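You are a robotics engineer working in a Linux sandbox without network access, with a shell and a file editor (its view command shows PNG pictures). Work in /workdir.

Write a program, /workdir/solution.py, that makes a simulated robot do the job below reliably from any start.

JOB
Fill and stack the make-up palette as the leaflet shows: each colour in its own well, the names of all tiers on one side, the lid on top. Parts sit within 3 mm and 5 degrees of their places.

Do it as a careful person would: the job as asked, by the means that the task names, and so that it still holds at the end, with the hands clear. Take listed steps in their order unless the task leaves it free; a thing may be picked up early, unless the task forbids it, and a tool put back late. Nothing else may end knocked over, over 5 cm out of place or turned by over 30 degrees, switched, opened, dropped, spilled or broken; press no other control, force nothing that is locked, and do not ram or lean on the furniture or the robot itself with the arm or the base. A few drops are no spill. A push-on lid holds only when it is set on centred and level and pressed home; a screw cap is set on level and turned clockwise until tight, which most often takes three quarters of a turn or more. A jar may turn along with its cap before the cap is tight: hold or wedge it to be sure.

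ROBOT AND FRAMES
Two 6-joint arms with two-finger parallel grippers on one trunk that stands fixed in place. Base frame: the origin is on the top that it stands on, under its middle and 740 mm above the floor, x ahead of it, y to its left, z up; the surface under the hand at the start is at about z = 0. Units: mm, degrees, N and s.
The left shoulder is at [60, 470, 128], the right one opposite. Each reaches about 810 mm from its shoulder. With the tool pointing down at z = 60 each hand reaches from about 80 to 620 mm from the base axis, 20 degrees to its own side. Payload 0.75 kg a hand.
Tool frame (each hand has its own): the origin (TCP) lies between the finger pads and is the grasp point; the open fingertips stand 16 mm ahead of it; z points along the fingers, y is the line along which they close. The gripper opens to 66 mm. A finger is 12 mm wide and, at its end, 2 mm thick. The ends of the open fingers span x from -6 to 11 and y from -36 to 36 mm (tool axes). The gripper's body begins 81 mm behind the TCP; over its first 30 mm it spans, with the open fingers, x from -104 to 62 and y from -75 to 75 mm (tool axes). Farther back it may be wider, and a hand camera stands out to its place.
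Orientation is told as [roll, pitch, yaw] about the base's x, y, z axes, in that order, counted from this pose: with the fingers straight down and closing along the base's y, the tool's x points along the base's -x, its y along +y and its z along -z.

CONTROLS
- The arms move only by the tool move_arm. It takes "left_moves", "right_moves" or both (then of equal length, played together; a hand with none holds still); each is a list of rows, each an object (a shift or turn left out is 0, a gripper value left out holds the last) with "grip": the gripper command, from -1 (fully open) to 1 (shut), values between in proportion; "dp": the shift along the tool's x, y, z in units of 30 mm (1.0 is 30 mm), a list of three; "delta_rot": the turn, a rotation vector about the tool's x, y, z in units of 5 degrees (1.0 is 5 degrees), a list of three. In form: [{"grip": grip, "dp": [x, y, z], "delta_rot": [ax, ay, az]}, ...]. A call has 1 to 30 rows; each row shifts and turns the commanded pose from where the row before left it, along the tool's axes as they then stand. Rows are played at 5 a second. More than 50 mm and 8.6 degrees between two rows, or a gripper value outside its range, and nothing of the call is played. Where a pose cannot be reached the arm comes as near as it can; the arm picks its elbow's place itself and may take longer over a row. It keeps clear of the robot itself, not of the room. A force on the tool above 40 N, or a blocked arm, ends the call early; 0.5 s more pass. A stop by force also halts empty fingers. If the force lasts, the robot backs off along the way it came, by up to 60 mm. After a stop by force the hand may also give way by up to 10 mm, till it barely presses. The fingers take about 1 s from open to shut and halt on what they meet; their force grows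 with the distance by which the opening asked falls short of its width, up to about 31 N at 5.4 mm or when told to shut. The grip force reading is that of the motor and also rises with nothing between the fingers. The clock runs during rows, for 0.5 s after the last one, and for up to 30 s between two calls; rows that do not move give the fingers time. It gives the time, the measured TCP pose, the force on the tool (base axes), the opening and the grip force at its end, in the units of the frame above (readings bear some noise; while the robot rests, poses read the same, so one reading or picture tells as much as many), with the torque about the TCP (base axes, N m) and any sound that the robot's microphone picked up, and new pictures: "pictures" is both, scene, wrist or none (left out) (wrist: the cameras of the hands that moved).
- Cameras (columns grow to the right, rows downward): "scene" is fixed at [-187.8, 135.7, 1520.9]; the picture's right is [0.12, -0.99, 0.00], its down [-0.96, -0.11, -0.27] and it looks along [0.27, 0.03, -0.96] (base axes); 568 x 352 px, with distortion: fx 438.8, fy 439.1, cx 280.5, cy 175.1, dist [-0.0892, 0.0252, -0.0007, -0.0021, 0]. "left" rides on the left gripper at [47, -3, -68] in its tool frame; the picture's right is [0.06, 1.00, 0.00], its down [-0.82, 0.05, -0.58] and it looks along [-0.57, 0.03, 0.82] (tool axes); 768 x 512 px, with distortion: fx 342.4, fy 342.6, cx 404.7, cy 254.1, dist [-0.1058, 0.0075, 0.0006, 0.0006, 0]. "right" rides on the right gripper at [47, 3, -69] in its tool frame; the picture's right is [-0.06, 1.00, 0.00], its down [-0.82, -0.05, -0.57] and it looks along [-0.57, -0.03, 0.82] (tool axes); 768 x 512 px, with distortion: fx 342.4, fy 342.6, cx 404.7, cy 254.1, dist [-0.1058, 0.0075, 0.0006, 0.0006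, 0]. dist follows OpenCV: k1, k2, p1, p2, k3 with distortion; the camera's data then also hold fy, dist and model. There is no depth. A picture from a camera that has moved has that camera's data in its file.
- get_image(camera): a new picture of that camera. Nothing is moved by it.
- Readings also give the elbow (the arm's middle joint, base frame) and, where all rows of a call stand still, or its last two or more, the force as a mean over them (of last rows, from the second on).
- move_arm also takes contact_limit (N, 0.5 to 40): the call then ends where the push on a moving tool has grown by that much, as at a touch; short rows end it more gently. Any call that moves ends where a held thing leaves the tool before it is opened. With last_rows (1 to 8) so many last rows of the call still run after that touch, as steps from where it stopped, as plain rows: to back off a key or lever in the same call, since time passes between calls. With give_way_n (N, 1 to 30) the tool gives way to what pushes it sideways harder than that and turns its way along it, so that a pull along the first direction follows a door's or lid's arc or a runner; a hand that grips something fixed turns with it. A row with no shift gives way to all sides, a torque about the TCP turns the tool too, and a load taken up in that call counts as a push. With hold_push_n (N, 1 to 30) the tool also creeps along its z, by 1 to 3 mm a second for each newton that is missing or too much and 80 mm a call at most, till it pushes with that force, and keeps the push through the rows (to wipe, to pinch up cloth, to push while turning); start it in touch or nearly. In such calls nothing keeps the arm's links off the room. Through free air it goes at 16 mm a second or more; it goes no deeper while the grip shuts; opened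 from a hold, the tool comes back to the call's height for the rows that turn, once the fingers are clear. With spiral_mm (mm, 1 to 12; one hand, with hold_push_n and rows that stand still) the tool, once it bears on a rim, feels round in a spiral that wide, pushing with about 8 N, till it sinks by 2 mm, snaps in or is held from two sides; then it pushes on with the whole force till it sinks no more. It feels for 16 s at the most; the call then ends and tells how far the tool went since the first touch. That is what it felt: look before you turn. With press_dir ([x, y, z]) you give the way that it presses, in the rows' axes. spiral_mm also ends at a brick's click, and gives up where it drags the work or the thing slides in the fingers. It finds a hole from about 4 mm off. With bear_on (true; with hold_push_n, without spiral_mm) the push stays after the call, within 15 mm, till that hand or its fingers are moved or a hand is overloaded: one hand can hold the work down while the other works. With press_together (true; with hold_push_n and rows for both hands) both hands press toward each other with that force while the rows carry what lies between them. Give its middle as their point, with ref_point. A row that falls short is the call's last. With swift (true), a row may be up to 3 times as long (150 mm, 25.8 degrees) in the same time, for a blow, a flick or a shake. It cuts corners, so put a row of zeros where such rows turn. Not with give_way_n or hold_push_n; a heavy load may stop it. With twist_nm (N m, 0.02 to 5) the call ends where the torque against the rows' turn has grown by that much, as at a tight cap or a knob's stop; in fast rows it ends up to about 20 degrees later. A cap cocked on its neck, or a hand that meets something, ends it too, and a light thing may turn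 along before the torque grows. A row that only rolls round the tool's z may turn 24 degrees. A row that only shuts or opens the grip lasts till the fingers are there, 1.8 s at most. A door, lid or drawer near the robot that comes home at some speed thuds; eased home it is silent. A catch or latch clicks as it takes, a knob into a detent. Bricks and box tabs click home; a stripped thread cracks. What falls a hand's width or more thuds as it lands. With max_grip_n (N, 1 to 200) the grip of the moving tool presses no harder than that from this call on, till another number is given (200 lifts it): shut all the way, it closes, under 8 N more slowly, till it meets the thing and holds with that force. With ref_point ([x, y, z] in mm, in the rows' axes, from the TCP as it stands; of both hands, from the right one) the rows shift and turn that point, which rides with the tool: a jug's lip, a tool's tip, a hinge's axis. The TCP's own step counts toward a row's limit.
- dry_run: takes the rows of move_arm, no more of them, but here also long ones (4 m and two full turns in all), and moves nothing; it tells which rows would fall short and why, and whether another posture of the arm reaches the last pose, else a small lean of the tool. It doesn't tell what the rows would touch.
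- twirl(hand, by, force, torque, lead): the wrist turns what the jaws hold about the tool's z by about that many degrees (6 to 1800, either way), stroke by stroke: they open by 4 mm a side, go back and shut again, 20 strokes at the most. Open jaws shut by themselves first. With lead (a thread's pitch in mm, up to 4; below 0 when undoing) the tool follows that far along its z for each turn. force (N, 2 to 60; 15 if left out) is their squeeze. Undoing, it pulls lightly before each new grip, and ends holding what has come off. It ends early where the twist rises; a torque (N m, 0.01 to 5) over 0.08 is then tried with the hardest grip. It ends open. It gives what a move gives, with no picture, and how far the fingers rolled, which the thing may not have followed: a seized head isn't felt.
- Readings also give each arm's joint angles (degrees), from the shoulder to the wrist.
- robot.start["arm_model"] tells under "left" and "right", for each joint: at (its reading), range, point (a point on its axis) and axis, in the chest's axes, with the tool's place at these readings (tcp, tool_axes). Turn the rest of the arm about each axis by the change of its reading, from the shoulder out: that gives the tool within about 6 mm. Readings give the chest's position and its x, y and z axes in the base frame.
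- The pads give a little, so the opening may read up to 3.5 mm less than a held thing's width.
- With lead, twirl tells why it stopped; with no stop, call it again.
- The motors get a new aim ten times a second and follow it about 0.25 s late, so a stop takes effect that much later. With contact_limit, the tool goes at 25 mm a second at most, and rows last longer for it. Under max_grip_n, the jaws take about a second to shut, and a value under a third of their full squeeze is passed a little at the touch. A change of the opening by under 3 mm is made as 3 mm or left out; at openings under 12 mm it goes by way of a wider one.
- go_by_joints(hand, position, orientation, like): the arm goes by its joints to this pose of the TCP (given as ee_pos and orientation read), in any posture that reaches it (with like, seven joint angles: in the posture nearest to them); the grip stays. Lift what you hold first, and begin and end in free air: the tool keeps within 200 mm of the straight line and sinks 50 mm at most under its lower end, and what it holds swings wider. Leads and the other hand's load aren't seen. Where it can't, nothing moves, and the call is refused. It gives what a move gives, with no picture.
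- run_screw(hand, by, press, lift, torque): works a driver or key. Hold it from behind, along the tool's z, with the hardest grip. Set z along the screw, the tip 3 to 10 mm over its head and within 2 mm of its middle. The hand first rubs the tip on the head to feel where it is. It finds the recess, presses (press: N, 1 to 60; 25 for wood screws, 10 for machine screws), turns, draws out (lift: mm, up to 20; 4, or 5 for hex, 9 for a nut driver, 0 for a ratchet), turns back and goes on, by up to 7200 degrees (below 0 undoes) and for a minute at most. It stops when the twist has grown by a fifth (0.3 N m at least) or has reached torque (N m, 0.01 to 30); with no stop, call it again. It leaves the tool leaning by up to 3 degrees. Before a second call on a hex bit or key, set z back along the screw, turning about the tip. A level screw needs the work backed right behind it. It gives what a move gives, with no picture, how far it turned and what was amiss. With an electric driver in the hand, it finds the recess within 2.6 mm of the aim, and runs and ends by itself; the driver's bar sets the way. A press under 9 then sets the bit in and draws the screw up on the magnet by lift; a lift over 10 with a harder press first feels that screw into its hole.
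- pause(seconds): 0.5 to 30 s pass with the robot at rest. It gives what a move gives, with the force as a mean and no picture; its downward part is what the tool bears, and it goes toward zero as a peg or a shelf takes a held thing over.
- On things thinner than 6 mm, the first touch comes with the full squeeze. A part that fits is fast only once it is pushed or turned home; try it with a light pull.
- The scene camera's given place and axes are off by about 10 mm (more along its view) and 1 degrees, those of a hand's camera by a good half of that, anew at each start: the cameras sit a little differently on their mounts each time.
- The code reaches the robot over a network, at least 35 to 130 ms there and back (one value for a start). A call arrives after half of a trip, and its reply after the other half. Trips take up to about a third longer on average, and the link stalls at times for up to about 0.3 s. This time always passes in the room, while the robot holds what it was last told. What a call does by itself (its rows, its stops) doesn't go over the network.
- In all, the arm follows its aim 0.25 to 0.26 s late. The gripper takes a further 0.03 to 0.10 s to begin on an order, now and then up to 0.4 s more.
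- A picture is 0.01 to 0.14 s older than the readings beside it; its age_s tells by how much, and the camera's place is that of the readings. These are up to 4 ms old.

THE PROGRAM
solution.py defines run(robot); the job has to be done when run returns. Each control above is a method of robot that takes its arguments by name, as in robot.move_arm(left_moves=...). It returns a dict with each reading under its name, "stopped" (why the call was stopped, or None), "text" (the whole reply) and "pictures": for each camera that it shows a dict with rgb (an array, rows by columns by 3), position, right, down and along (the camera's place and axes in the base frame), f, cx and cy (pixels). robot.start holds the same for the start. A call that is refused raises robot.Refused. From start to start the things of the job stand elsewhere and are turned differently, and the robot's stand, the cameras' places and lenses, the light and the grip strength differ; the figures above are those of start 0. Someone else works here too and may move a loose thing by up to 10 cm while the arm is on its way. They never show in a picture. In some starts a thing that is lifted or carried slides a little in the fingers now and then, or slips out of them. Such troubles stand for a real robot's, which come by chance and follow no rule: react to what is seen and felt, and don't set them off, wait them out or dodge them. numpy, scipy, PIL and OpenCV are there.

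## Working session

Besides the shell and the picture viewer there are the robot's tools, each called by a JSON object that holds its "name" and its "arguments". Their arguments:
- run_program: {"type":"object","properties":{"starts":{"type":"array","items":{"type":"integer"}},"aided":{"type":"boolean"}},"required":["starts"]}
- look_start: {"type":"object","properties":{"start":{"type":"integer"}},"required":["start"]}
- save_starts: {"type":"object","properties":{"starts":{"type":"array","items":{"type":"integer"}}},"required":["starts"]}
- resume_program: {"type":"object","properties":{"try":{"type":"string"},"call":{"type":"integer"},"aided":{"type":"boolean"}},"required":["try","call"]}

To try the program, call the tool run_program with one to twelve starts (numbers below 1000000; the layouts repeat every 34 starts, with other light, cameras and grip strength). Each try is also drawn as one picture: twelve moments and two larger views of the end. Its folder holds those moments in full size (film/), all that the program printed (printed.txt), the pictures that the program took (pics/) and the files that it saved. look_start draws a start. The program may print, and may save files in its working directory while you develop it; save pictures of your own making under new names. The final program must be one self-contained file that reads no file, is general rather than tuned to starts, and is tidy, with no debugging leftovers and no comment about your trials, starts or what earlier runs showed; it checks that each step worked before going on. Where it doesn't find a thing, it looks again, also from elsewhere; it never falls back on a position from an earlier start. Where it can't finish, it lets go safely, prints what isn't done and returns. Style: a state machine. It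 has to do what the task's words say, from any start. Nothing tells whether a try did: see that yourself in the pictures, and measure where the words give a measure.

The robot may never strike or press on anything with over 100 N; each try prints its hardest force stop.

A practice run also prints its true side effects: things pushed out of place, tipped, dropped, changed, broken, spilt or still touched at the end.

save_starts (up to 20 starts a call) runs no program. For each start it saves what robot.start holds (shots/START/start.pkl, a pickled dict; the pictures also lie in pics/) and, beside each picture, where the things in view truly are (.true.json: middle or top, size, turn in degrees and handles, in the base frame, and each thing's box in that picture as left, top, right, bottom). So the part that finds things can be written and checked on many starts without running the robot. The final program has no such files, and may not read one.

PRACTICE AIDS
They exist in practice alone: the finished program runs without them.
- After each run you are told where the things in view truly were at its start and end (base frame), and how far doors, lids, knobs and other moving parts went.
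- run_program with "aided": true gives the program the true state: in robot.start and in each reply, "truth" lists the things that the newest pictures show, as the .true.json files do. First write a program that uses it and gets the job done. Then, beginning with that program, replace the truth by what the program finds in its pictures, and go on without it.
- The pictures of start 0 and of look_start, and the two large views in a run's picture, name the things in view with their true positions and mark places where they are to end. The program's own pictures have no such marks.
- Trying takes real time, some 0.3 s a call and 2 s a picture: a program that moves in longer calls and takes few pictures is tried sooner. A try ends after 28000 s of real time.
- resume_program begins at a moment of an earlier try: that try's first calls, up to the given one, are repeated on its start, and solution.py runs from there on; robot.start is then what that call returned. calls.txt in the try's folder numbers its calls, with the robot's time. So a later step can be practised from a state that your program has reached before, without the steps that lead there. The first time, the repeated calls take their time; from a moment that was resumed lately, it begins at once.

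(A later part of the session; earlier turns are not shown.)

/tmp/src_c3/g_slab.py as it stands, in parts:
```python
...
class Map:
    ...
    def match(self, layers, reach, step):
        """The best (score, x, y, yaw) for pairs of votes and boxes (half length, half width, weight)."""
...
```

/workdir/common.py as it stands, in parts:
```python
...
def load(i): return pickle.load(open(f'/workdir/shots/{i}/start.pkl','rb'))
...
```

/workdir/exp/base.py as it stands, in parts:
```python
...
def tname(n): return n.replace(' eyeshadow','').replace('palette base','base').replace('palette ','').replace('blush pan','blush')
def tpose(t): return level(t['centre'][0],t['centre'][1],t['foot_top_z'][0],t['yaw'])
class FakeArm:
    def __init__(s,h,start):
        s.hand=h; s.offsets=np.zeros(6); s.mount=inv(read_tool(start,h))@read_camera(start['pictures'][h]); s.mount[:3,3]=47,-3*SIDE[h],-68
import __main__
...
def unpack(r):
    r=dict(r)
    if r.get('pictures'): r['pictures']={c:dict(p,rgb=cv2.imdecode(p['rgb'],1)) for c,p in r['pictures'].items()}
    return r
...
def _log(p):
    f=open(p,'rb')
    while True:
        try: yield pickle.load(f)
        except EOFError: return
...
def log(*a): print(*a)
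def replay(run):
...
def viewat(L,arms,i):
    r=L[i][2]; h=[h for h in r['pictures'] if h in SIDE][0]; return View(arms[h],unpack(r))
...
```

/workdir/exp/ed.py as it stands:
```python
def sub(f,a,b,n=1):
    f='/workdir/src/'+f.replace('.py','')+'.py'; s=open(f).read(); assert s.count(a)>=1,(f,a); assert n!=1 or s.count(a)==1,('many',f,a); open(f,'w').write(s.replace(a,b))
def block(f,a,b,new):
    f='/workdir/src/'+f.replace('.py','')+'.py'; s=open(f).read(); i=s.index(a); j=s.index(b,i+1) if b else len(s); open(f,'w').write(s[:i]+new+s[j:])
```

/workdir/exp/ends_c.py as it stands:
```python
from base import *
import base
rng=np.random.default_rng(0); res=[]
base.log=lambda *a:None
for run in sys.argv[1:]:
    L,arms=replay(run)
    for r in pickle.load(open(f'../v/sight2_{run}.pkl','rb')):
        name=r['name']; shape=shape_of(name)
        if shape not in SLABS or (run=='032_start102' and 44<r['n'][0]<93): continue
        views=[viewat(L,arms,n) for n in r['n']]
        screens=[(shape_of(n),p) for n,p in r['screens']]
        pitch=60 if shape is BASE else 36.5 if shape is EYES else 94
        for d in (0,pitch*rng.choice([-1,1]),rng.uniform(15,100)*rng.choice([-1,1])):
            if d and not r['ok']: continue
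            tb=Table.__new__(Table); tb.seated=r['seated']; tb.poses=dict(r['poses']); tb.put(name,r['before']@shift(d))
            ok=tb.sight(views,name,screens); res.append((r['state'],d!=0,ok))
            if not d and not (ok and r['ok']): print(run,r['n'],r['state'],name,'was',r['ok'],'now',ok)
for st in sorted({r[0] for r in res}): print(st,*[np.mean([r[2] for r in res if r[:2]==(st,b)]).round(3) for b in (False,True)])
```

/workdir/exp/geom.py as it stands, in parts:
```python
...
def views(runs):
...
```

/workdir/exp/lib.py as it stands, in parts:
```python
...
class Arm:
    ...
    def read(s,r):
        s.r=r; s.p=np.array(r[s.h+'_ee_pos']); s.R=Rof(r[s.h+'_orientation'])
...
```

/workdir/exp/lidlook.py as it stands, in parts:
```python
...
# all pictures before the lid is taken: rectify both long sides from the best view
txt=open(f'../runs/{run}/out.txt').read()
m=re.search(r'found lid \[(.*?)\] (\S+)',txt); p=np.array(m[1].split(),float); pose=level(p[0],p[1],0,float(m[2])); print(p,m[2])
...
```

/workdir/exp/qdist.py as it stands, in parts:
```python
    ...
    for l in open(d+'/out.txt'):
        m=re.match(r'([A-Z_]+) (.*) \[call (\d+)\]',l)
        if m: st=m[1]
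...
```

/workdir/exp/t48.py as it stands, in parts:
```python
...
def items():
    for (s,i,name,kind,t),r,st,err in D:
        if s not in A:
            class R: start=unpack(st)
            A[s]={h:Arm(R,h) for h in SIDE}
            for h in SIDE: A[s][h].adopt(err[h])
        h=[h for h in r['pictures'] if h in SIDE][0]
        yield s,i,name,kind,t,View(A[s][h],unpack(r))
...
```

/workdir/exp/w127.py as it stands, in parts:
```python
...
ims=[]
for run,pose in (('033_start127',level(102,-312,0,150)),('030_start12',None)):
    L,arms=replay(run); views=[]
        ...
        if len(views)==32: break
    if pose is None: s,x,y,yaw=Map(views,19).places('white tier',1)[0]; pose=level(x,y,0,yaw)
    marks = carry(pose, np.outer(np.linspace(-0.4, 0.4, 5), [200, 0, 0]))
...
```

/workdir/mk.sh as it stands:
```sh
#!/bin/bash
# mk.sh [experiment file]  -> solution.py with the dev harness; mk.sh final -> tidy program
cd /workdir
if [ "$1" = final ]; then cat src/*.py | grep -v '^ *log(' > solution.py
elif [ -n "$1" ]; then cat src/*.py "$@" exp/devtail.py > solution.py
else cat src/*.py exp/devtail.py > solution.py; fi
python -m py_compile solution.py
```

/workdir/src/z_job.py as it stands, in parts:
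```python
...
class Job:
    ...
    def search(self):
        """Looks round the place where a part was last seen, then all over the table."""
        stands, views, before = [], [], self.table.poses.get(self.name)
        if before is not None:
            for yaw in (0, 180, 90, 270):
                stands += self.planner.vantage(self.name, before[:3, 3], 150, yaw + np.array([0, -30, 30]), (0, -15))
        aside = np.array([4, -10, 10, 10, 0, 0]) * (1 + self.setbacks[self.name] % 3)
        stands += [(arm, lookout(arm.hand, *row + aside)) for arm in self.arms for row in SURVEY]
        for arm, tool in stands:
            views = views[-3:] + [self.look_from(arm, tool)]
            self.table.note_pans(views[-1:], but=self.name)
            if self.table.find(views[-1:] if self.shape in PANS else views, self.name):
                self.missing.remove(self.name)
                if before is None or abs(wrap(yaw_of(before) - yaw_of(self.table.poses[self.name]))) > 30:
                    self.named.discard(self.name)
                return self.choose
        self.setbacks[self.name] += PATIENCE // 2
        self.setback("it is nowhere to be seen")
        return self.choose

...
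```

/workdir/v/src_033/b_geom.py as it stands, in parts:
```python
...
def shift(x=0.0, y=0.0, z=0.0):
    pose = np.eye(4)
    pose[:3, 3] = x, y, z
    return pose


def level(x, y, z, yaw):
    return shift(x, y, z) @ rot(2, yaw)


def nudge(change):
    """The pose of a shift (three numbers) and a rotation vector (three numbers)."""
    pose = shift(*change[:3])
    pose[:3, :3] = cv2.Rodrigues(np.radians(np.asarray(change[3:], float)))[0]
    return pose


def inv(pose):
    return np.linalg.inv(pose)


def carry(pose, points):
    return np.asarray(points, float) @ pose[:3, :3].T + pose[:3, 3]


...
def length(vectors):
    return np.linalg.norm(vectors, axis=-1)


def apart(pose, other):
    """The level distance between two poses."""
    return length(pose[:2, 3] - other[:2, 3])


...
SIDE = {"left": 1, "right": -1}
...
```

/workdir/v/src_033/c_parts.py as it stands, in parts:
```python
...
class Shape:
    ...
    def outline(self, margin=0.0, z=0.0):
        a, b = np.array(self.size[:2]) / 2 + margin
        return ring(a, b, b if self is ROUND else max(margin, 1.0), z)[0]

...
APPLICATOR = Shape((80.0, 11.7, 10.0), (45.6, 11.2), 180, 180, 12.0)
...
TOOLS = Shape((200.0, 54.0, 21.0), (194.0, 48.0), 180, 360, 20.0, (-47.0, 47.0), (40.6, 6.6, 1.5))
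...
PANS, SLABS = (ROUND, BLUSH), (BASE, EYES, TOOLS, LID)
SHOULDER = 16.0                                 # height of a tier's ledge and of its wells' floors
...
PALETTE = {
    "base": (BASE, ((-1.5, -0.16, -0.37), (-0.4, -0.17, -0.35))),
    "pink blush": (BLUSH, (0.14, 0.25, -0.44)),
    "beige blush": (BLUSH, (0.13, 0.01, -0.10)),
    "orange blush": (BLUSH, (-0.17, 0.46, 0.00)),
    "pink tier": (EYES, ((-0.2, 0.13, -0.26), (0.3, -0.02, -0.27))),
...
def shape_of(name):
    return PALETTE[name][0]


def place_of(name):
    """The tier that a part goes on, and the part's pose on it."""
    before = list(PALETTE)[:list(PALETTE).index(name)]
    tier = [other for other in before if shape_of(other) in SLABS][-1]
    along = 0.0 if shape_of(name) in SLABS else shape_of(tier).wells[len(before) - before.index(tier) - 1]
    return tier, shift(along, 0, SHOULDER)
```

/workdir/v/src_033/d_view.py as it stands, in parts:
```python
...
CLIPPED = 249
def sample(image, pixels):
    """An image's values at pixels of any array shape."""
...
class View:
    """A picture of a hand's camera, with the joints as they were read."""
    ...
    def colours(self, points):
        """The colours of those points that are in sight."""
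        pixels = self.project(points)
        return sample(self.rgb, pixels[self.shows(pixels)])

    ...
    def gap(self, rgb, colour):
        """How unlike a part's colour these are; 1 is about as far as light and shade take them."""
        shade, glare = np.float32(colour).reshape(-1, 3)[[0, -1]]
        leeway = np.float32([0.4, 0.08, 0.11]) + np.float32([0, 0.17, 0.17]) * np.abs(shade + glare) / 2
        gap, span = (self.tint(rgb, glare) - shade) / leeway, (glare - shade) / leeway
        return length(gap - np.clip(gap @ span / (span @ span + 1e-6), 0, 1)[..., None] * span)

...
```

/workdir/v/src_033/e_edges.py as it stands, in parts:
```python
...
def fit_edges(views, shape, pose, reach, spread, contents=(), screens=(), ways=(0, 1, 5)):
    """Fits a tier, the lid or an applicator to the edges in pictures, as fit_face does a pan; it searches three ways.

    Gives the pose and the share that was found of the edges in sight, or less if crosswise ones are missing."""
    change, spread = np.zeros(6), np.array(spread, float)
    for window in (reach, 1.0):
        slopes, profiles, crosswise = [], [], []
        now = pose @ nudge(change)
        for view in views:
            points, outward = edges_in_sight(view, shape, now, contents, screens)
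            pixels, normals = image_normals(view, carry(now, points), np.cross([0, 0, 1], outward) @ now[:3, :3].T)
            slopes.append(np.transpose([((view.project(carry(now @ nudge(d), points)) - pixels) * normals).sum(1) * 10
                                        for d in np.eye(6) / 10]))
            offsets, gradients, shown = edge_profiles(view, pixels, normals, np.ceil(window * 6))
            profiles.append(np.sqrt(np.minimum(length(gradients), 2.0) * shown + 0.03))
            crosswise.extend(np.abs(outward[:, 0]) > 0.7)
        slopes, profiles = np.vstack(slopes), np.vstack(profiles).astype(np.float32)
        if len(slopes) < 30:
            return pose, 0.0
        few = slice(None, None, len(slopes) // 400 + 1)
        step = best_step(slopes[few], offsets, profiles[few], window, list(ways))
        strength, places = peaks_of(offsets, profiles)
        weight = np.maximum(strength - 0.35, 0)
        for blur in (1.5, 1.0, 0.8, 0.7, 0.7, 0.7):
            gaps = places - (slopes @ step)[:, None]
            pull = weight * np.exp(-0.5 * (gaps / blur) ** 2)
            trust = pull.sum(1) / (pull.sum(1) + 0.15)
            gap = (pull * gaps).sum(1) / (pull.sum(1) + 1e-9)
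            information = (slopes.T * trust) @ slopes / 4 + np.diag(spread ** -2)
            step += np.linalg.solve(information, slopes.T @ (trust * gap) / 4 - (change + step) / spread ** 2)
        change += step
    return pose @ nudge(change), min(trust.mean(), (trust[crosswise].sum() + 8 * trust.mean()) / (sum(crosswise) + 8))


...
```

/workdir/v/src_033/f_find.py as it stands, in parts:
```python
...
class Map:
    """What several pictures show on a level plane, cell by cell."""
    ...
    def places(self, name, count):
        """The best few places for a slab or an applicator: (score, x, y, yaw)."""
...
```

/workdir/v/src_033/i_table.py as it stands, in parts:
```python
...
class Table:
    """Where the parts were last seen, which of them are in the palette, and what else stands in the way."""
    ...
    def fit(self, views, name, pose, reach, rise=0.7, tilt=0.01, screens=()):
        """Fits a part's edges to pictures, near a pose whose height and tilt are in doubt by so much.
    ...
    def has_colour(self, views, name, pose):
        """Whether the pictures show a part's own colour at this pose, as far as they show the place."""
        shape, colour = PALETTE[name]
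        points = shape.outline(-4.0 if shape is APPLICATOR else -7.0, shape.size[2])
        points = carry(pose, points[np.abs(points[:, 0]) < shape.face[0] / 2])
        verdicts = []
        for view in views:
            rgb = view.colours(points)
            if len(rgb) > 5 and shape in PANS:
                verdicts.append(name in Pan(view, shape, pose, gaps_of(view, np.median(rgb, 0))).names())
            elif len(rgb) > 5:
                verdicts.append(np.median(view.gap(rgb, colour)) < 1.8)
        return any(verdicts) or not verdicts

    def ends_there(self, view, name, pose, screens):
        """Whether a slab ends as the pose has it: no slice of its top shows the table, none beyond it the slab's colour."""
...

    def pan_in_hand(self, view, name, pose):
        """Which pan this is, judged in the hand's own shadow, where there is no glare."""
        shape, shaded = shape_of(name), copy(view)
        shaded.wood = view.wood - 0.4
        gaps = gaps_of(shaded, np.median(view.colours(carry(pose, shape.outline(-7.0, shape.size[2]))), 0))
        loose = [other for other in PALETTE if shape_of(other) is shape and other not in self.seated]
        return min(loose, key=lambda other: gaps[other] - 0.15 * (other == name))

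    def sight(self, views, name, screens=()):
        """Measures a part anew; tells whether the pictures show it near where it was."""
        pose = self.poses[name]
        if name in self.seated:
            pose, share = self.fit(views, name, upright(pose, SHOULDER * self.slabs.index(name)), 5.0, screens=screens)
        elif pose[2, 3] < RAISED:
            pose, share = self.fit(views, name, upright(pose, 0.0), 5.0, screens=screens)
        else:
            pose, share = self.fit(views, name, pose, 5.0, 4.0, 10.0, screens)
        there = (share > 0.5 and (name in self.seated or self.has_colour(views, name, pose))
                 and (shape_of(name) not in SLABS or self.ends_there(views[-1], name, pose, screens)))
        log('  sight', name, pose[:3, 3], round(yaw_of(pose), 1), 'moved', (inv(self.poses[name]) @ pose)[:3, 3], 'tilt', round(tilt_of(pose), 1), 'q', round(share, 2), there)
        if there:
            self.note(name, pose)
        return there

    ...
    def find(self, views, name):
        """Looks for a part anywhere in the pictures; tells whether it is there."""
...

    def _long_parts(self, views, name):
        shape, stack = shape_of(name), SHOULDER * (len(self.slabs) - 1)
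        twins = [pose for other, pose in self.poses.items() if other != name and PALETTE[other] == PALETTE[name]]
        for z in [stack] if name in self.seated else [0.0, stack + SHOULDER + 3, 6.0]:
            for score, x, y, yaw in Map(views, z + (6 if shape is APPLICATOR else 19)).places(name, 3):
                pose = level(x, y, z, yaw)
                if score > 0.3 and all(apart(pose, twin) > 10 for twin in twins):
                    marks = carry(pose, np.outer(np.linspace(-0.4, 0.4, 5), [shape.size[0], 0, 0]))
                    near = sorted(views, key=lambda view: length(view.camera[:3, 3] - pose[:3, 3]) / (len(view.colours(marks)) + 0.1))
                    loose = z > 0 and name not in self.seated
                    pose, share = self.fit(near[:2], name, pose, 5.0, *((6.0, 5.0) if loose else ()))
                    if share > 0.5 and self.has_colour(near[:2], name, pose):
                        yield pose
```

View /workdir/v/a.png

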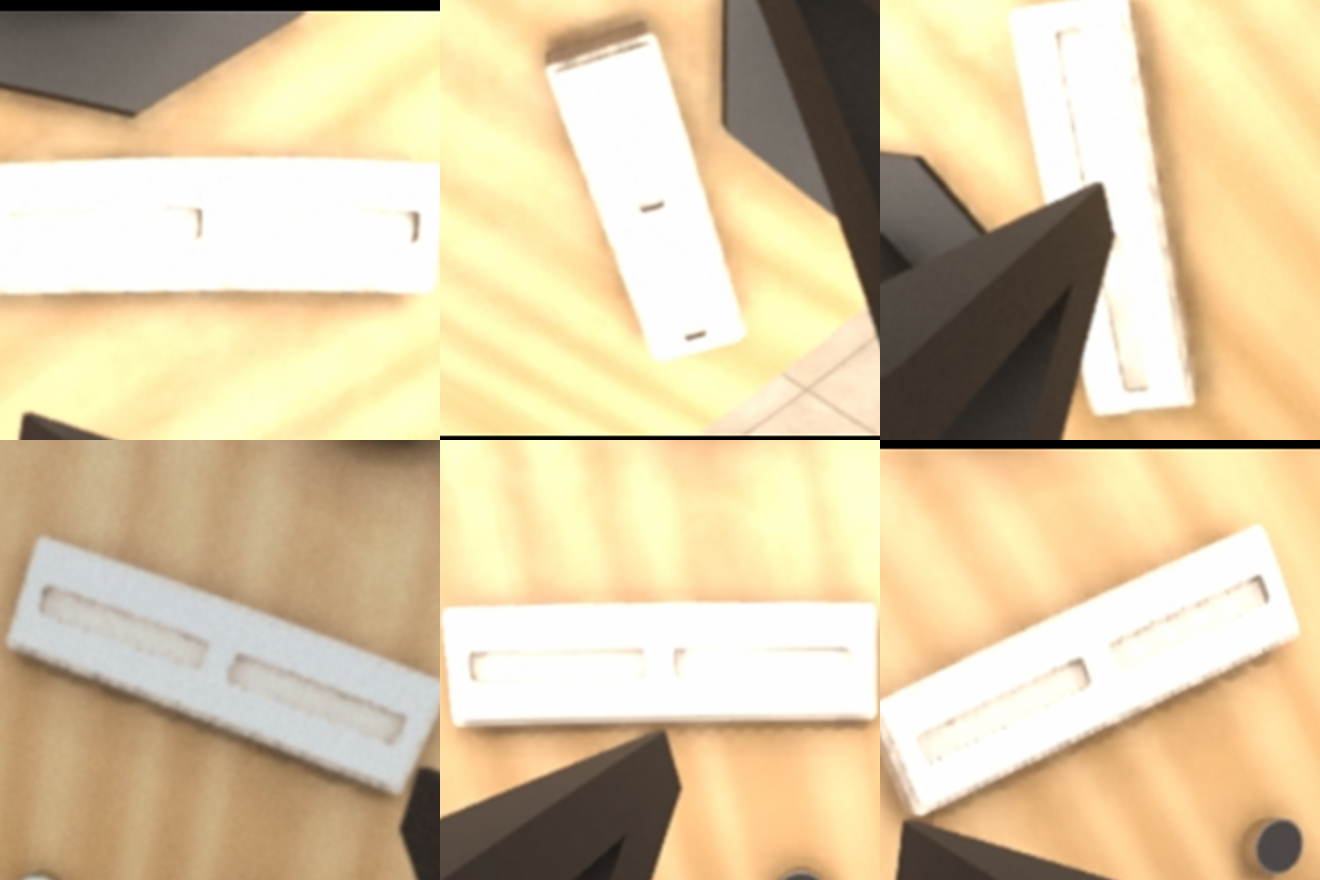

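```bash
cd /workdir && cat > exp/slabgap.py <<'E'
from base import *
import base,re
base.log=lambda *a:None
S=[n for n in PALETTE if shape_of(n) in SLABS]
for run in sys.argv[1:]:
    L,arms=replay(run); out=[]
    P={}
    for o in open(f'../runs/{run}/out.txt').read().splitlines()[:12]:
        m=re.match(r'  found (.*?) \[(.*?)\] (\S+)',o)
        if m and m[1] in S: P[m[1]]=level(*np.array(m[2].split(),float)[:2],0,float(m[3]))
    if run=='033_start127': P['white tier']=level(103.5,-311,0,150)
    idx=[i for i,(n,k,r) in enumerate(L) if any(h in SIDE for h in (r.get('pictures') or ())) and i>0]
    jobs=[('far',i,n,p) for i in idx[:32] for n,p in P.items()]
    for o in open(f'../runs/{run}/out.txt'):
        m=re.match(r'([A-Z_]+) (.*) \[call (\d+)\]',o)
        if m: st,c=m[1],int(m[3])
        m=re.match(r'  sight (.*?) \[(.*?)\] (\S+) .* True',o)
        if m and m[1] in S and st in('APPROACH','GRASP','READ_NAME'):
            c=min(i for i in idx if i>c); jobs.append((st,c,m[1],level(*np.array(m[2].split(),float),float(m[3]))))
    last=None
    for st,i,n,p in jobs:
        if last!=i: v=viewat(L,arms,i); last=i
        pts=shape_of(n).outline(-7.0,shape_of(n).size[2]); rgb=v.colours(carry(p,pts)); d=length(v.camera[:3,3]-p[:3,3])
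        if len(rgb)>(40 if st=='far' else 5) and d<420: out.append((run,st,i,n,d,[float(np.median(v.gap(rgb,PALETTE[o][1]))) for o in S],np.median(rgb,0)))
    pickle.dump(out,open(f'../v/sg_{run}.pkl','wb'))
E
cd exp; R=($(ls ../v | grep -E '^err_0(28|3[0-3])_' | sed 's/err_//;s/.pkl//')); n=${#R[@]}; echo $n
export OMP_NUM_THREADS=1 OPENBLAS_NUM_THREADS=1
(timeout 500 python3 slabgap.py ${R[@]:0:n/2} > ../v/s1.txt 2>&1 &) ; timeout 500 python3 slabgap.py ${R[@]:n/2} > ../v/s2.txt 2>&1; sleep 10; cat ../v/s1.txt ../v/s2.txt | tail -5
cat > sg_r.py <<'E'
import pickle,glob,numpy as np
np.set_printoptions(precision=2,suppress=True,linewidth=200)
S=['base','pink tier','teal tier','white tier','lid']
O=sum((pickle.load(open(f,'rb')) for f in glob.glob('/workdir/v/sg_*.pkl')),[])
for far in (True,False):
  for k,n in enumerate(S):
    G=np.array([o[5] for o in O if o[3]==n and (o[1]=='far')==far]); 
    rel=G-G.min(1,keepdims=True)
    print('far' if far else 'near',n,len(G),'own gap',np.percentile(G[:,k],[50,95,100]),'own rel',np.percentile(rel[:,k],[90,98,100]),'pass old',(G<1.8).mean(0),'pass rel<.3',((G<1.8)&(rel<0.3)).mean(0))
E
python3 sg_r.py
```

```text
30
031_start30 16
far base 179 own gap [0.15 0.51 0.69] own rel [0. 0. 0.] pass old [1.   0.   0.01 0.21 0.  ] pass rel<.3 [1. 0. 0. 0. 0.]
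far pink tier 137 own gap [0.18 0.97 1.72] own rel [0.05 0.85 1.49] pass old [0.09 1.   0.11 0.99 0.99] pass rel<.3 [0.   0.94 0.01 0.26 0.  ]
far teal tier 157 own gap [0.14 0.37 0.48] own rel [0.   0.   0.13] pass old [0.01 0.01 1.   0.11 0.01] pass rel<.3 [0.   0.01 1.   0.01 0.  ]
far white tier 126 own gap [0.13 0.31 0.4 ] own rel [0.  0.  0.1] pass old [0.07 0.72 1.   1.   0.55] pass rel<.3 [0.   0.2  0.03 1.   0.  ]
far lid 198 own gap [0.23 0.42 0.51] own rel [0. 0. 0.] pass old [0.   0.05 0.   0.   1.  ] pass rel<.3 [0. 0. 0. 0. 1.]
near base 53 own gap [0.26 0.6  0.78] own rel [0. 0. 0.] pass old [1.   0.   0.   0.11 0.  ] pass rel<.3 [1. 0. 0. 0. 0.]
near pink tier 103 own gap [0.17 0.36 0.78] own rel [0.   0.   0.21] pass old [0.01 1.   0.   0.93 1.  ] pass rel<.3 [0.   1.   0.   0.03 0.  ]
near teal tier 112 own gap [0.12 0.24 0.29] own rel [0. 0. 0.] pass old [0. 0. 1. 0. 0.] pass rel<.3 [0. 0. 1. 0. 0.]
near white tier 103 own gap [0.13 0.25 0.34] own rel [0.  0.  0.2] pass old [0.19 0.92 1.   1.   0.4 ] pass rel<.3 [0.   0.21 0.02 1.   0.  ]
near lid 70 own gap [0.22 0.41 0.49] own rel [0. 0. 0.] pass old [0. 0. 0. 0. 1.] pass rel<.3 [0. 0. 0. 0. 1.]
```

```bash
cd /workdir && python3 - <<'E'
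import sys; sys.path.insert(0,'exp')
from ed import *
sub('e_edges','''    Gives the pose and the share that was found of the edges in sight, or less if crosswise ones are missing."""''','''    Gives the pose and the share that was found of the edges in sight, or less if crosswise ones are missing.
    The white tier's edges are not missed where it burns out in a picture."""''')
sub('e_edges','slopes, profiles, crosswise = [], [], []','slopes, profiles, crosswise, burnt = [], [], [], []')
sub('e_edges','''            crosswise.extend(np.abs(outward[:, 0]) > 0.7)
''','''            crosswise.extend(np.abs(outward[:, 0]) > 0.7)
            burnt.extend((sample(view.rgb, pixels).min(1) > CLIPPED) & (shape is TOOLS))
''')
sub('e_edges','''    return pose @ nudge(change), min(trust.mean(), (trust[crosswise].sum() + 8 * trust.mean()) / (sum(crosswise) + 8))
''','''    due = np.where(burnt, trust + 0.2, 1.0)
    share = trust.sum() / due.sum()
    return pose @ nudge(change), min(share, (trust[crosswise].sum() + 8 * share) / (due[crosswise].sum() + 8))
''')
sub('i_table','''            elif len(rgb) > 5:
                verdicts.append(np.median(view.gap(rgb, colour)) < 1.8)
''','''            elif len(rgb) > 5:
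                rivals = [np.median(view.gap(rgb, PALETTE[other][1])) for other in alike(name)]
                verdicts.append(np.median(view.gap(rgb, colour)) < min(1.8, min(rivals) + 0.25))
''')
sub('c_parts','''def place_of(name):''','''def alike(name):
    """The other parts that have this one's outline."""
    return [other for other in PALETTE if other != name and shape_of(other).size[:2] == shape_of(name).size[:2]]


def place_of(name):''')
block('i_table','    def _long_parts','# ------------------------------------------------------------------------------------------ x' if False else None,'''    def _long_parts(self, views, name):
        shape, stack = shape_of(name), SHOULDER * (len(self.slabs) - 1)
        taken = [self.poses[other] for other in alike(name) if other in self.poses]
        for z in [stack] if name in self.seated else [0.0, stack + SHOULDER + 3, 6.0]:
            doubt = (6.0, 5.0) if z > 0 and name not in self.seated else ()
            for score, x, y, yaw in Map(views, z + (6 if shape is APPLICATOR else 19)).places(name, 3):
                pose = level(x, y, z, yaw)
                if score > 0.3 and all(apart(pose, other) > 10 or abs(z - other[2, 3]) > 12 for other in taken):
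                    marks = carry(pose, np.outer(np.linspace(-0.4, 0.4, 5), [shape.size[0], 0, 0]))
                    near = sorted(views, key=lambda view: length(view.camera[:3, 3] - pose[:3, 3]) / (len(view.colours(marks)) + 0.1))[:2]
                    fits = [self.fit(near, name, pose @ shift(along), 5.0, *doubt) for along in (0, -9, 9)]
                    pose, share = max(fits, key=lambda fit: fit[1])
                    if self.borne_out(near, name, pose, share):
                        yield pose
''')
sub('i_table','''        there = (share > 0.5 and (name in self.seated or self.has_colour(views, name, pose))
                 and (shape_of(name) not in SLABS or self.ends_there(views[-1], name, pose, screens)))
''','''        there = self.borne_out(views, name, pose, share, screens)
''')
sub('i_table','''    def pan_in_hand(''','''    def borne_out(self, views, name, pose, share, screens=()):
        """Whether a fitted pose stands the tests of edges, colour and length."""
        return (share > 0.5 and (name in self.seated or self.has_colour(views, name, pose))
                and (shape_of(name) not in SLABS or all(self.ends_there(view, name, pose, screens) for view in views)))

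    def pan_in_hand(''')
sub('z_job','''            for yaw in (0, 180, 90, 270):
''','''            for yaw in np.roll((0, 90, 180, 270), self.setbacks[self.name] - 1):
''')
sub('z_job','''            if self.table.find(views[-1:] if self.shape in PANS else views, self.name):
''','''            enough = views[-1:] if self.shape in PANS else views if len(views) > 1 else []
            if enough and self.table.find(enough, self.name):
''')
E
tail -c 300 src/i_table.py; head -c 200 src/j_plan.py; cat exp/rerun.py
```

```text
ours(marks)) + 0.1))[:2]
                    fits = [self.fit(near, name, pose @ shift(along), 5.0, *doubt) for along in (0, -9, 9)]
                    pose, share = max(fits, key=lambda fit: fit[1])
                    if self.borne_out(near, name, pose, share):
                        yield pose

# ---------------------------------------------------------------------------------------- planning

PAD = np.array([3.5, 0.0, 13.0])                # the spot between the fingertips that grips (tool"""replays a logged run through the Job of a source dir; hooks may be set"""
import sys,glob,pickle; sys.path.insert(0,'/workdir')
import numpy as np, cv2
def load_src(d):
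    G={'__name__':'__main__'}
    for f in sorted(glob.glob(d+'/*.py')): exec(compile(open(f).read(),f,'exec'),G)
    G['log']=lambda *a:None; G['_true']=lambda j:''
    return G
class Done(Exception): pass
class Fake:
    class Refused(Exception): pass
    def __init__(s,run):
        s.f=open(f'/workdir/runs/{run}/log.pk','rb'); s.n=-1; s.start=s.next()
    def next(s,name=None):
        try: n,k,r=pickle.load(s.f)
        except EOFError: raise Done()
        s.n+=1
        if name and n!=name: raise Done(f'diverged at {s.n}')
        if 'refused' in r: raise s.Refused(r['refused'])
        if r.get('pictures'): r['pictures']={c:dict(p,rgb=cv2.imdecode(p['rgb'],1)) for c,p in r['pictures'].items()}
        s.last=r; return r
    def __getattr__(s,name): return lambda **k: s.next(name)
```

```bash
cd /workdir && cat > exp/surv_t.py <<'E'
from base import *
from base import _log
import base,re
base.log=lambda *a:None
for run in sys.argv[1:]:
    L,arms=replay(run); views=[]
    for n,k,r in L[1:]:
        views+=[View(arms[h],unpack(r)) for h in (r.get('pictures') or ()) if h in SIDE]
        if len(views)==32: break
    del L; t0=time.time(); tb=Table(views); P={}
    for o in open(f'../runs/{run}/out.txt').read().splitlines()[:12]:
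        m=re.match(r'  found (.*?) \[(.*?)\] (\S+)',o)
        if m: P[m[1]]=level(*np.array(m[2].split(),float),float(m[3]))
    print(run[4:],round(time.time()-t0),[n for n in PALETTE if n not in tb.poses] or '',[(n,tb.poses[n][:2,3].round()) for n in P if n in tb.poses and apart(P[n],tb.poses[n])>2.5] or '',end='; ',flush=True)
E
cd exp; R=($(ls ../v | grep -E '^err_0(28|3[0-3])_' | sed 's/err_//;s/.pkl//')); n=${#R[@]}
export OMP_NUM_THREADS=1 OPENBLAS_NUM_THREADS=1
(timeout 560 python3 surv_t.py ${R[@]:0:n/2} > ../v/s1.txt 2>&1 &) ; timeout 560 python3 surv_t.py ${R[@]:n/2} > ../v/s2.txt 2>&1; sleep 15; cat ../v/s1.txt ../v/s2.txt | cut -c1-1500
```

```text
start1 31  ; start10 30  ; start5 32  ; start6 33  ; start7 33  ; start9 32  ; start1 31  ; start11 31  ; start12 32  ; start26 33  ; start27 31  ; start28 32  ; start14 33  ; start29 32  ; start30 33  ; start31 30  ; start32 31  ; start33 32  ; start102 33  ; start104 32  ; start106 32  ; start117 31  ; start118 34  ; start120 42 ['yellow pan'] ; start102 31  ; start121 43 ['yellow pan'] ; start122 34  ; start123 30  ; start124 31  ; start127 32  [('white tier', array([ 104., -311.]))]; 
```

```bash
cd /workdir/exp; export OMP_NUM_THREADS=1 OPENBLAS_NUM_THREADS=1
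(timeout 560 python3 ends_c.py 030_start12 030_start27 030_start28 031_start29 031_start30 > ../v/s1.txt 2>&1 &) ; timeout 560 python3 ends_c.py 031_start32 032_start104 032_start106 032_start117 032_start120 > ../v/s2.txt 2>&1; sleep 20; cat ../v/s1.txt ../v/s2.txt | cut -c1-200 | head -40
```

```text
030_start12 [41] read_name base was False now False
031_start29 [420] align white tier was True now False
align 0.99 0.139
approach 1.0 0.08
flaw 1.0 0.039
grasp 1.0 0.0
read_name 0.969 0.145
032_start104 [322] read_name white tier was False now False
032_start104 [370] align white tier was False now False
align 0.99 0.126
approach 1.0 0.022
flaw 1.0 0.082
grasp 1.0 0.0
read_name 0.97 0.203
```

```bash
cd /workdir && grep -h "missing" runs/032_start120/out.txt runs/033_start121/out.txt | head; ./mk.sh && cp -r src v/src_034
```

```text
  missing {'yellow pan'} front 573.0
  missing {'yellow pan'} front 567.0
```

{"name": "run_program", "arguments": {"starts": [124,127,105,107,108,109], "aided": true}}

```text
start 124: the program ran to its end; ended at 1093 s after 452 calls; force stops 0; side effects: none; picture: runs/034_start124/film.png
truly, at the start (base frame, mm): palette base middle [257.0, 172.0, 11.0], turned 13.0 degrees; pink blush pan middle [347.0, 35.0, 5.0], turned -27.0 degrees; beige blush pan middle [402.0, 157.0, 5.0], turned -174.0 degrees; orange blush pan middle [433.0, 220.0, 5.0], turned 11.0 degrees; pink palette tier middle [228.0, 409.0, 11.0], turned -97.0 degrees; cream eyeshadow pan middle [471.0, 72.0, 6.0], turned -84.0 degrees; yellow eyeshadow pan middle [504.0, -80.0, 6.0], turned -121.0 degrees; orange eyeshadow pan middle [441.0, 294.0, 6.0], turned -174.0 degrees; red eyeshadow pan middle [267.0, 25.0, 6.0], turned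 -163.0 degrees; brown eyeshadow pan middle [447.0, 421.0, 6.0], turned -50.0 degrees; teal palette tier middle [355.0, 345.0, 11.0], turned -91.0 degrees; silver eyeshadow pan middle [252.0, -208.0, 6.0], turned 121.0 degrees; green eyeshadow pan middle [554.0, 369.0, 6.0], turned -54.0 degrees; blue eyeshadow pan middle [513.0, 241.0, 6.0], turned 164.0 degrees; purple eyeshadow pan middle [151.0, 271.0, 6.0], turned 171.0 degrees; black eyeshadow pan middle [81.0, -96.0, 6.0], turned -28.0 degrees
truly, at the end (base frame, mm): palette base middle [258.0, 171.0, 11.0], turned 13.0 degrees; pink palette tier middle [258.0, 172.0, 27.0], turned 13.0 degrees; teal palette tier middle [258.0, 172.0, 43.0], turned 13.0 degrees; white palette tier middle [259.0, 173.0, 59.0], turned 13.0 degrees; palette lid middle [259.0, 173.0, 72.0], turned -167.0 degrees; face tissues box middle [700.0, -480.0, 60.0], turned -81.0 degrees
calls 452 real 903
4 F [-0.3, -0.6, 4.8]
RELEASE lid [call 448]
CHECK lid [call 450]
  check [0.93 0.4  0.5 ] tilt 0.5 high 1.4 q 0.87 TRUE?
CHOOSE lid [call 451]
FINISH lid [call 451]
The palette is filled and closed.

start 127: the program ran to its end; ended at 1080 s after 416 calls; force stops 0; side effects: none; picture: runs/034_start127/film.png
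truly, at the start (base frame, mm): palette base middle [226.0, -33.0, 11.0], turned 28.0 degrees; pink blush pan middle [466.0, -284.0, 5.0], turned -55.0 degrees; beige blush pan middle [518.0, 23.0, 5.0], turned 95.0 degrees; orange blush pan middle [532.0, 142.0, 5.0], turned 87.0 degrees; pink palette tier middle [81.0, 182.0, 11.0], turned -43.0 degrees; cream eyeshadow pan middle [448.0, 285.0, 6.0], turned -152.0 degrees; yellow eyeshadow pan middle [429.0, -139.0, 6.0], turned -103.0 degrees; orange eyeshadow pan middle [400.0, 19.0, 6.0], turned 48.0 degrees; red eyeshadow pan middle [490.0, -224.0, 6.0], turned 87.0 degrees; brown eyeshadow pan middle [470.0, 192.0, 6.0], turned 107.0 degrees; teal palette tier middle [315.0, 196.0, 11.0], turned -108.0 degrees; silver eyeshadow pan middle [516.0, -378.0, 6.0], turned -19.0 degrees; green eyeshadow pan middle [412.0, 92.0, 6.0], turned -65.0 degrees; blue eyeshadow pan middle [169.0, -145.0, 6.0], turned 53.0 degrees; purple eyeshadow pan middle [410.0, 210.0, 6.0], turned 58.0 degrees; black eyeshadow pan middle [235.0, -181.0, 6.0], turned 155.0 degrees
truly, at the end (base frame, mm): palette base middle [226.0, -33.0, 11.0], turned 28.0 degrees; pink palette tier middle [226.0, -34.0, 27.0], turned 28.0 degrees; teal palette tier middle [226.0, -34.0, 43.0], turned 28.0 degrees; white palette tier middle [225.0, -33.0, 59.0], turned 28.0 degrees; eyeshadow applicator middle [183.0, -56.0, 69.0], turned 29.0 degrees; palette lid middle [225.0, -33.0, 72.0], turned 29.0 degrees; pen pot middle [700.0, 530.0, 50.0], turned -99.0 degrees
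calls 416 real 918
ELEASE lid [call 412]
CHECK lid [call 414]
  check [0.76 0.89 0.32] tilt 0.7 high 1.6 q 0.86 TRUE [0. 0. 0.] yaw 1 tilt 0
CHOOSE lid [call 415]
FINISH lid [call 415]
The palette is filled and closed.

start 105: the program ran to its end; ended at 1043 s after 414 calls; force stops 0; side effects: none; picture: runs/034_start105/film.png
truly, at the start (base frame, mm): palette base middle [221.0, 118.0, 11.0], turned -5.0 degrees; pink blush pan middle [350.0, 35.0, 5.0], turned 27.0 degrees; beige blush pan middle [425.0, 81.0, 5.0], turned -172.0 degrees; orange blush pan middle [501.0, 333.0, 5.0], turned -143.0 degrees; pink palette tier middle [258.0, 501.0, 11.0], turned -75.0 degrees; cream eyeshadow pan middle [477.0, 473.0, 6.0], turned 172.0 degrees; yellow eyeshadow pan middle [648.0, -108.0, 6.0], turned -7.0 degrees; orange eyeshadow pan middle [265.0, 217.0, 6.0], turned 107.0 degrees; red eyeshadow pan middle [403.0, -202.0, 6.0], turned 69.0 degrees; brown eyeshadow pan middle [238.0, 355.0, 6.0], turned -171.0 degrees; teal palette tier middle [355.0, 410.0, 11.0], turned -90.0 degrees; silver eyeshadow pan middle [553.0, -158.0, 6.0], turned -122.0 degrees; green eyeshadow pan middle [137.0, 223.0, 6.0], turned 128.0 degrees; blue eyeshadow pan middle [567.0, -102.0, 6.0], turned -54.0 degrees; purple eyeshadow pan middle [454.0, 184.0, 6.0], turned 168.0 degrees; black eyeshadow pan middle [504.0, 115.0, 6.0], turned -41.0 degrees
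truly, at the end (base frame, mm): palette base middle [221.0, 118.0, 11.0], turned -5.0 degrees; pink palette tier middle [222.0, 118.0, 27.0], turned -5.0 degrees; teal palette tier middle [222.0, 119.0, 43.0], turned -5.0 degrees; white palette tier middle [222.0, 119.0, 59.0], turned -5.0 degrees; palette lid middle [222.0, 118.0, 72.0], turned 175.0 degrees; face tissues box middle [700.0, -430.0, 60.0], turned -81.0 degrees
calls 414 real 855
 [0.9, -2.0, 15.2]
RELEASE lid [call 410]
CHECK lid [call 412]
  check [ 1.2  -0.83  0.73] tilt 0.5 high 1.6 q 0.86 TRUE?
CHOOSE lid [call 413]
FINISH lid [call 413]
The palette is filled and closed.

start 107: the program ran to its end; ended at 1011 s after 390 calls; force stops 0; side effects: none; picture: runs/034_start107/film.png
truly, at the start (base frame, mm): palette base middle [311.0, -62.0, 11.0], turned -94.0 degrees; pink blush pan middle [497.0, -159.0, 5.0], turned 126.0 degrees; beige blush pan middle [439.0, -86.0, 5.0], turned -49.0 degrees; orange blush pan middle [526.0, 78.0, 5.0], turned 88.0 degrees; pink palette tier middle [237.0, 309.0, 11.0], turned 14.0 degrees; cream eyeshadow pan middle [335.0, 98.0, 6.0], turned 98.0 degrees; yellow eyeshadow pan middle [584.0, -361.0, 6.0], turned -49.0 degrees; orange eyeshadow pan middle [206.0, 114.0, 6.0], turned 78.0 degrees; red eyeshadow pan middle [358.0, -209.0, 6.0], turned 63.0 degrees; brown eyeshadow pan middle [504.0, 162.0, 6.0], turned 20.0 degrees; teal palette tier middle [398.0, 271.0, 11.0], turned 82.0 degrees; silver eyeshadow pan middle [246.0, -214.0, 6.0], turned 66.0 degrees; green eyeshadow pan middle [613.0, 200.0, 6.0], turned -24.0 degrees; blue eyeshadow pan middle [400.0, 89.0, 6.0], turned -90.0 degrees; purple eyeshadow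 pan middle [428.0, 8.0, 6.0], turned -88.0 degrees; black eyeshadow pan middle [122.0, -20.0, 6.0], turned 120.0 degrees
truly, at the end (base frame, mm): palette base middle [311.0, -62.0, 11.0], turned -94.0 degrees; pink palette tier middle [311.0, -62.0, 27.0], turned -94.0 degrees; teal palette tier middle [312.0, -62.0, 43.0], turned -94.0 degrees; silver eyeshadow pan middle [317.0, 11.0, 54.0], turned -91.0 degrees; green eyeshadow pan middle [314.0, -26.0, 54.0], turned -101.0 degrees; blue eyeshadow pan middle [312.0, -62.0, 54.0], turned -174.0 degrees; black eyeshadow pan middle [306.0, -135.0, 54.0], turned 42.0 degrees; white palette tier middle [312.0, -63.0, 59.0], turned -94.0 degrees; eyeshadow applicator middle [309.0, -110.0, 69.0], turned -94.0 degrees; palette lid middle [312.0, -63.0, 72.0], turned 86.0 degrees; pen pot middle [700.0, 530.0, 50.0], turned -99.0 degrees; face tissues box middle [700.0, -630.0, 60.0], turned -81.0 degrees
calls 390 real 831
 F [1.3, 1.8, 3.5]
RELEASE lid [call 386]
CHECK lid [call 388]
  check [-0.17  0.83  0.5 ] tilt 0.4 high 1.1 q 0.86 TRUE?
CHOOSE lid [call 389]
FINISH lid [call 389]
The palette is filled and closed.

start 108: the program ran to its end; ended at 1087 s after 443 calls; force stops 0; side effects: none; picture: runs/034_start108/film.png
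truly, at the start (base frame, mm): palette base middle [197.0, -57.0, 11.0], turned -132.0 degrees; pink blush pan middle [347.0, -42.0, 5.0], turned 74.0 degrees; beige blush pan middle [483.0, 2.0, 5.0], turned -1.0 degrees; orange blush pan middle [367.0, -131.0, 5.0], turned 98.0 degrees; pink palette tier middle [178.0, 222.0, 11.0], turned 119.0 degrees; cream eyeshadow pan middle [465.0, 284.0, 6.0], turned 64.0 degrees; yellow eyeshadow pan middle [280.0, -231.0, 6.0], turned -57.0 degrees; orange eyeshadow pan middle [344.0, 378.0, 6.0], turned 42.0 degrees; red eyeshadow pan middle [498.0, -182.0, 6.0], turned -80.0 degrees; brown eyeshadow pan middle [409.0, 68.0, 6.0], turned 42.0 degrees; teal palette tier middle [376.0, 195.0, 11.0], turned -175.0 degrees; silver eyeshadow pan middle [406.0, 6.0, 6.0], turned 120.0 degrees; green eyeshadow pan middle [420.0, 124.0, 6.0], turned 136.0 degrees; blue eyeshadow pan middle [348.0, -212.0, 6.0], turned 164.0 degrees; purple eyeshadow pan middle [551.0, 261.0, 6.0], turned -45.0 degrees; black eyeshadow pan middle [354.0, 122.0, 6.0], turned 133.0 degrees
truly, at the end (base frame, mm): palette base middle [197.0, -57.0, 11.0], turned -132.0 degrees; pink palette tier middle [196.0, -57.0, 27.0], turned -132.0 degrees; teal palette tier middle [196.0, -57.0, 43.0], turned -132.0 degrees; silver eyeshadow pan middle [244.0, -3.0, 54.0], turned -168.0 degrees; green eyeshadow pan middle [220.0, -30.0, 54.0], turned -168.0 degrees; blue eyeshadow pan middle [195.0, -57.0, 54.0], turned -136.0 degrees; purple eyeshadow pan middle [171.0, -84.0, 54.0], turned -108.0 degrees; black eyeshadow pan middle [147.0, -111.0, 54.0], turned 96.0 degrees; white palette tier middle [195.0, -57.0, 59.0], turned -132.0 degrees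; eyeshadow applicator middle [164.0, -92.0, 69.0], turned 48.0 degrees; palette lid middle [196.0, -57.0, 72.0], turned -132.0 degrees; face tissues box middle [700.0, -580.0, 60.0], turned -81.0 degrees; pen pot middle [700.0, 580.0, 50.0], turned -99.0 degrees
calls 443 real 857
1.1 F [0.3, 1.4, 3.8]
RELEASE lid [call 438]
CHECK lid [call 440]
  check [0.21 0.43 0.69] tilt 0.3 high 0.9 q 0.85 TRUE?
CHOOSE lid [call 441]
FINISH lid [call 441]
The palette is filled and closed.

start 109: the program ran to its end; ended at 1069 s after 420 calls; force stops 0; side effects: none; picture: runs/034_start109/film.png
truly, at the start (base frame, mm): palette base middle [320.0, -36.0, 11.0], turned -92.0 degrees; pink blush pan middle [347.0, 106.0, 5.0], turned -81.0 degrees; beige blush pan middle [498.0, -85.0, 5.0], turned 141.0 degrees; orange blush pan middle [447.0, 135.0, 5.0], turned 162.0 degrees; pink palette tier middle [255.0, 187.0, 11.0], turned 97.0 degrees; cream eyeshadow pan middle [530.0, 249.0, 6.0], turned 66.0 degrees; yellow eyeshadow pan middle [301.0, -193.0, 6.0], turned 101.0 degrees; orange eyeshadow pan middle [115.0, 156.0, 6.0], turned 155.0 degrees; red eyeshadow pan middle [455.0, -186.0, 6.0], turned 111.0 degrees; brown eyeshadow pan middle [230.0, -65.0, 6.0], turned 34.0 degrees; teal palette tier middle [345.0, 258.0, 11.0], turned -90.0 degrees; silver eyeshadow pan middle [350.0, -445.0, 6.0], turned 48.0 degrees; green eyeshadow pan middle [172.0, 62.0, 6.0], turned -86.0 degrees; blue eyeshadow pan middle [391.0, -11.0, 6.0], turned -130.0 degrees; purple eyeshadow pan middle [440.0, 46.0, 6.0], turned -151.0 degrees; black eyeshadow pan middle [416.0, -337.0, 6.0], turned 46.0 degrees
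truly, at the end (base frame, mm): palette base middle [320.0, -36.0, 11.0], turned -92.0 degrees; pink palette tier middle [320.0, -36.0, 27.0], turned -92.0 degrees; teal palette tier middle [319.0, -36.0, 43.0], turned -92.0 degrees; white palette tier middle [319.0, -35.0, 59.0], turned -92.0 degrees; eyeshadow applicator middle [321.0, 11.0, 69.0], turned 88.0 degrees; eyeshadow applicator middle [317.0, -82.0, 69.0], turned -92.0 degrees; palette lid middle [320.0, -35.0, 72.0], turned -92.0 degrees; pen pot middle [700.0, 530.0, 50.0], turned -99.0 degrees
calls 420 real 867
.2 F [2.8, 4.0, 13.4]
RELEASE lid [call 416]
CHECK lid [call 418]
  check [0.97 1.33 0.35] tilt 0.3 high 0.8 q 0.86 TRUE?
CHOOSE lid [call 419]
FINISH lid [call 419]
The palette is filled and closed.
```

```bash
cd /workdir && python3 exp/sumry.py 034 | cut -c1-130 | grep -v "right height" | head -50; ls runs/034_start124; cat > exp/drift.py <<'E'
from base import *
from base import _log
for d in sorted(sum((glob.glob(f'/workdir/runs/{p}*') for p in sys.argv[1:]),[])):
    T={}
    for n,k,r in _log(d+'/log.pk'):
        for t in r.get('truth',[]): T[tname(t['name'])]=t
    b=inv(tpose(T['base']))
    print(d.split('/')[-1],*[f"{n[:4]} {(b@tpose(T[n]))[:2,3].round(1)}" for n in T if ('tier' in n or 'lid' in n) and tpose(T[n])[2,3]>10])
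E
cd exp; timeout 500 python3 drift.py 031 032 033 034
```

```text
034_start105 calls 413 relays 3
   APPROACH@139 yellow pan: the yellow pan is not where it was
   !second applicator@385 check [-0.89 -0.09  0.21] tilt 1.2 high 1.1 q 0.7 TRUE [-93.2  -0.    0. ] yaw 180 tilt 0
   FINISH@413 The palette is filled and closed.
034_start107 calls 389 relays 2
   FINISH@389 The palette is filled and closed.
034_start108 calls 441 relays 0
   LOWER@244 green pan: it does not go down
   LIFT@321 white tier: lift ended early (stopped in row 8 (right hand): the held thing left the tool; the commanded pose 
   RECOVER@322 white tier: the white tier is not where it was
   LIFT@343 white tier: lift ended early (stopped in row 8 (right hand): the held thing left the tool; the commanded pose 
   RECOVER@344 white tier: the white tier is not where it was
   LIFT@367 white tier: lift ended early (stopped in row 5 (right hand): the held thing left the tool; the commanded pose 
   RECOVER@368 white tier: the white tier is not where it was
   !second applicator@425 check [-0.22  0.82 -0.04] tilt 0.9 high 0.5 q 0.67 TRUE [-94.4   0.4   0. ] yaw 0 tilt 0
   ~lid@433 held [ 0.91 -0.01 -5.87] [ 0.01  0.14 -0.07] slid 6.2 q 0.86 opening 53.5
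   FINISH@441 The palette is filled and closed.
034_start109 calls 419 relays 1
   LOWER@144 cream pan: it does not go down
   LOWER@215 brown pan: it does not go down
   !second applicator@403 check [-0.45  1.35  0.44] tilt 1.3 high 1.4 q 0.77 TRUE [-94.   -0.6   0. ] yaw 180 tilt 0
   FINISH@419 The palette is filled and closed.
034_start124 calls 451 relays 4
   LOWER@251 silver pan: it does not go down
   APPROACH@270 green pan: the green pan is not where it was
   LOWER@281 green pan: it does not go down
   LOWER@379 first applicator: it does not go down
   FINISH@451 The palette is filled and closed.
034_start127 calls 415 relays 0
   APPROACH@99 pink tier: the pink tier is not where it was
   GRASP@227 silver pan: the silver pan is not where it was
   GRASP@231 silver pan: the silver pan is not where it was
   LOWER@344 first applicator: it does not go down
   !first applicator@357 check [-2.85 -1.81 -0.52] tilt 1.0 high 0.2 q 0.74 TRUE [-4.9  0.4  0. ] yaw -0 tilt 4
   !first applicator@357 check [-0.62  0.37 -0.46] tilt 1.1 high 0.3 q 0.67 TRUE [-4.9  0.4  0. ] yaw -0 tilt 4
   !first applicator@357 check [-2.98 -2.98 -0.23] tilt 0.9 high 0.4 q 0.76 TRUE [-4.9  0.4  0. ] yaw -0 tilt 4
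   CHECK@357 first applicator: it does not sit in its place
   LOWER@387 second applicator: it does not go down
   !second applicator@400 check [-1.53 -0.4  -0.22] tilt 0.3 high -0.1 q 0.75 TRUE [-2.2  0.3  0. ] yaw 0 tilt 4
   FINISH@415 The palette is filled and closed.
at grasp 135 xy [0.67 1.17 1.94] z [-1.52 -0.76  0.01  0.92  1.71]
gripped 135 xy [0.57 1.37 3.28] z [-4.32 -1.01  0.3   1.44  4.95]
down 151 xy [0.52 1.09 1.61] z [-0.76 -0.11  0.73  2.48  4.06]
stages [  0 119  21   6   5] slid [6.2 6.2 6.2]
calls.txt
film
film.png
log.pk
out.txt
pics
printed.txt
solution.py
031_start14 pink [0. 0.] teal [-0. -1.] whit [-0. -1.]
031_start29 pink [ 0. -0.] teal [ 0. -0.] whit [ 1.  -0.1]
031_start30 pink [-0.9 -0.4] teal [-0.9 -0.4] whit [-1.5 -1.7]
031_start31 pink [0. 1.] teal [1. 1.]
031_start32 pink [0. 1.] teal [-1.  1.] whit [0. 1.]
031_start33 pink [0. 0.] teal [0. 0.]
032_start102
032_start104 pink [-0.  1.] teal [-0.  1.]
032_start106 pink [0. 0.] teal [-0.1  1. ]
032_start117 pink [ 1.  -0.1] teal [ 0.9 -1.1] whit [ 1.9 -1.1]
032_start118 pink [0. 0.] teal [-0.9 -1.1] whit [-0.9 -1.1]
032_start120 pink [ 1. -0.] teal [1. 1.]
033_start102 pink [1. 1.] teal [1. 1.]
033_start121 pink [0. 0.] teal [-0.1  1. ] whit [-0.1  1. ]
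033_start122 pink [0. 1.] teal [-1.  1.]
033_start123 pink [-0.  0.] teal [-1.   0.1]
033_start124 pink [ 1.  -0.2] teal [ 1.  -0.2]
033_start127 pink [ 0. -0.] teal [ 0.9 -0.5] whit [ 0.9 -0.5] lid [ 0.9 -0.5]
034_start105 pink [1.  0.1] teal [0.9 1.1] whit [0.9 1.1]
034_start107 pink [0. 0.] teal [-0.1  1. ] whit [0.9 1.1]
034_start108 pink [ 0.7 -0.7] teal [ 0.7 -0.7] whit [ 1.3 -1.5]
034_start109 pink [0. 0.] teal [ 0. -1.] whit [-1. -1.]
034_start124 pink [0.2 1. ] teal [0.2 1. ]
034_start127 pink [-0.5 -0.9] teal [-0.5 -0.9] whit [-0.9  0.5] lid [-0.9  0.5]
```

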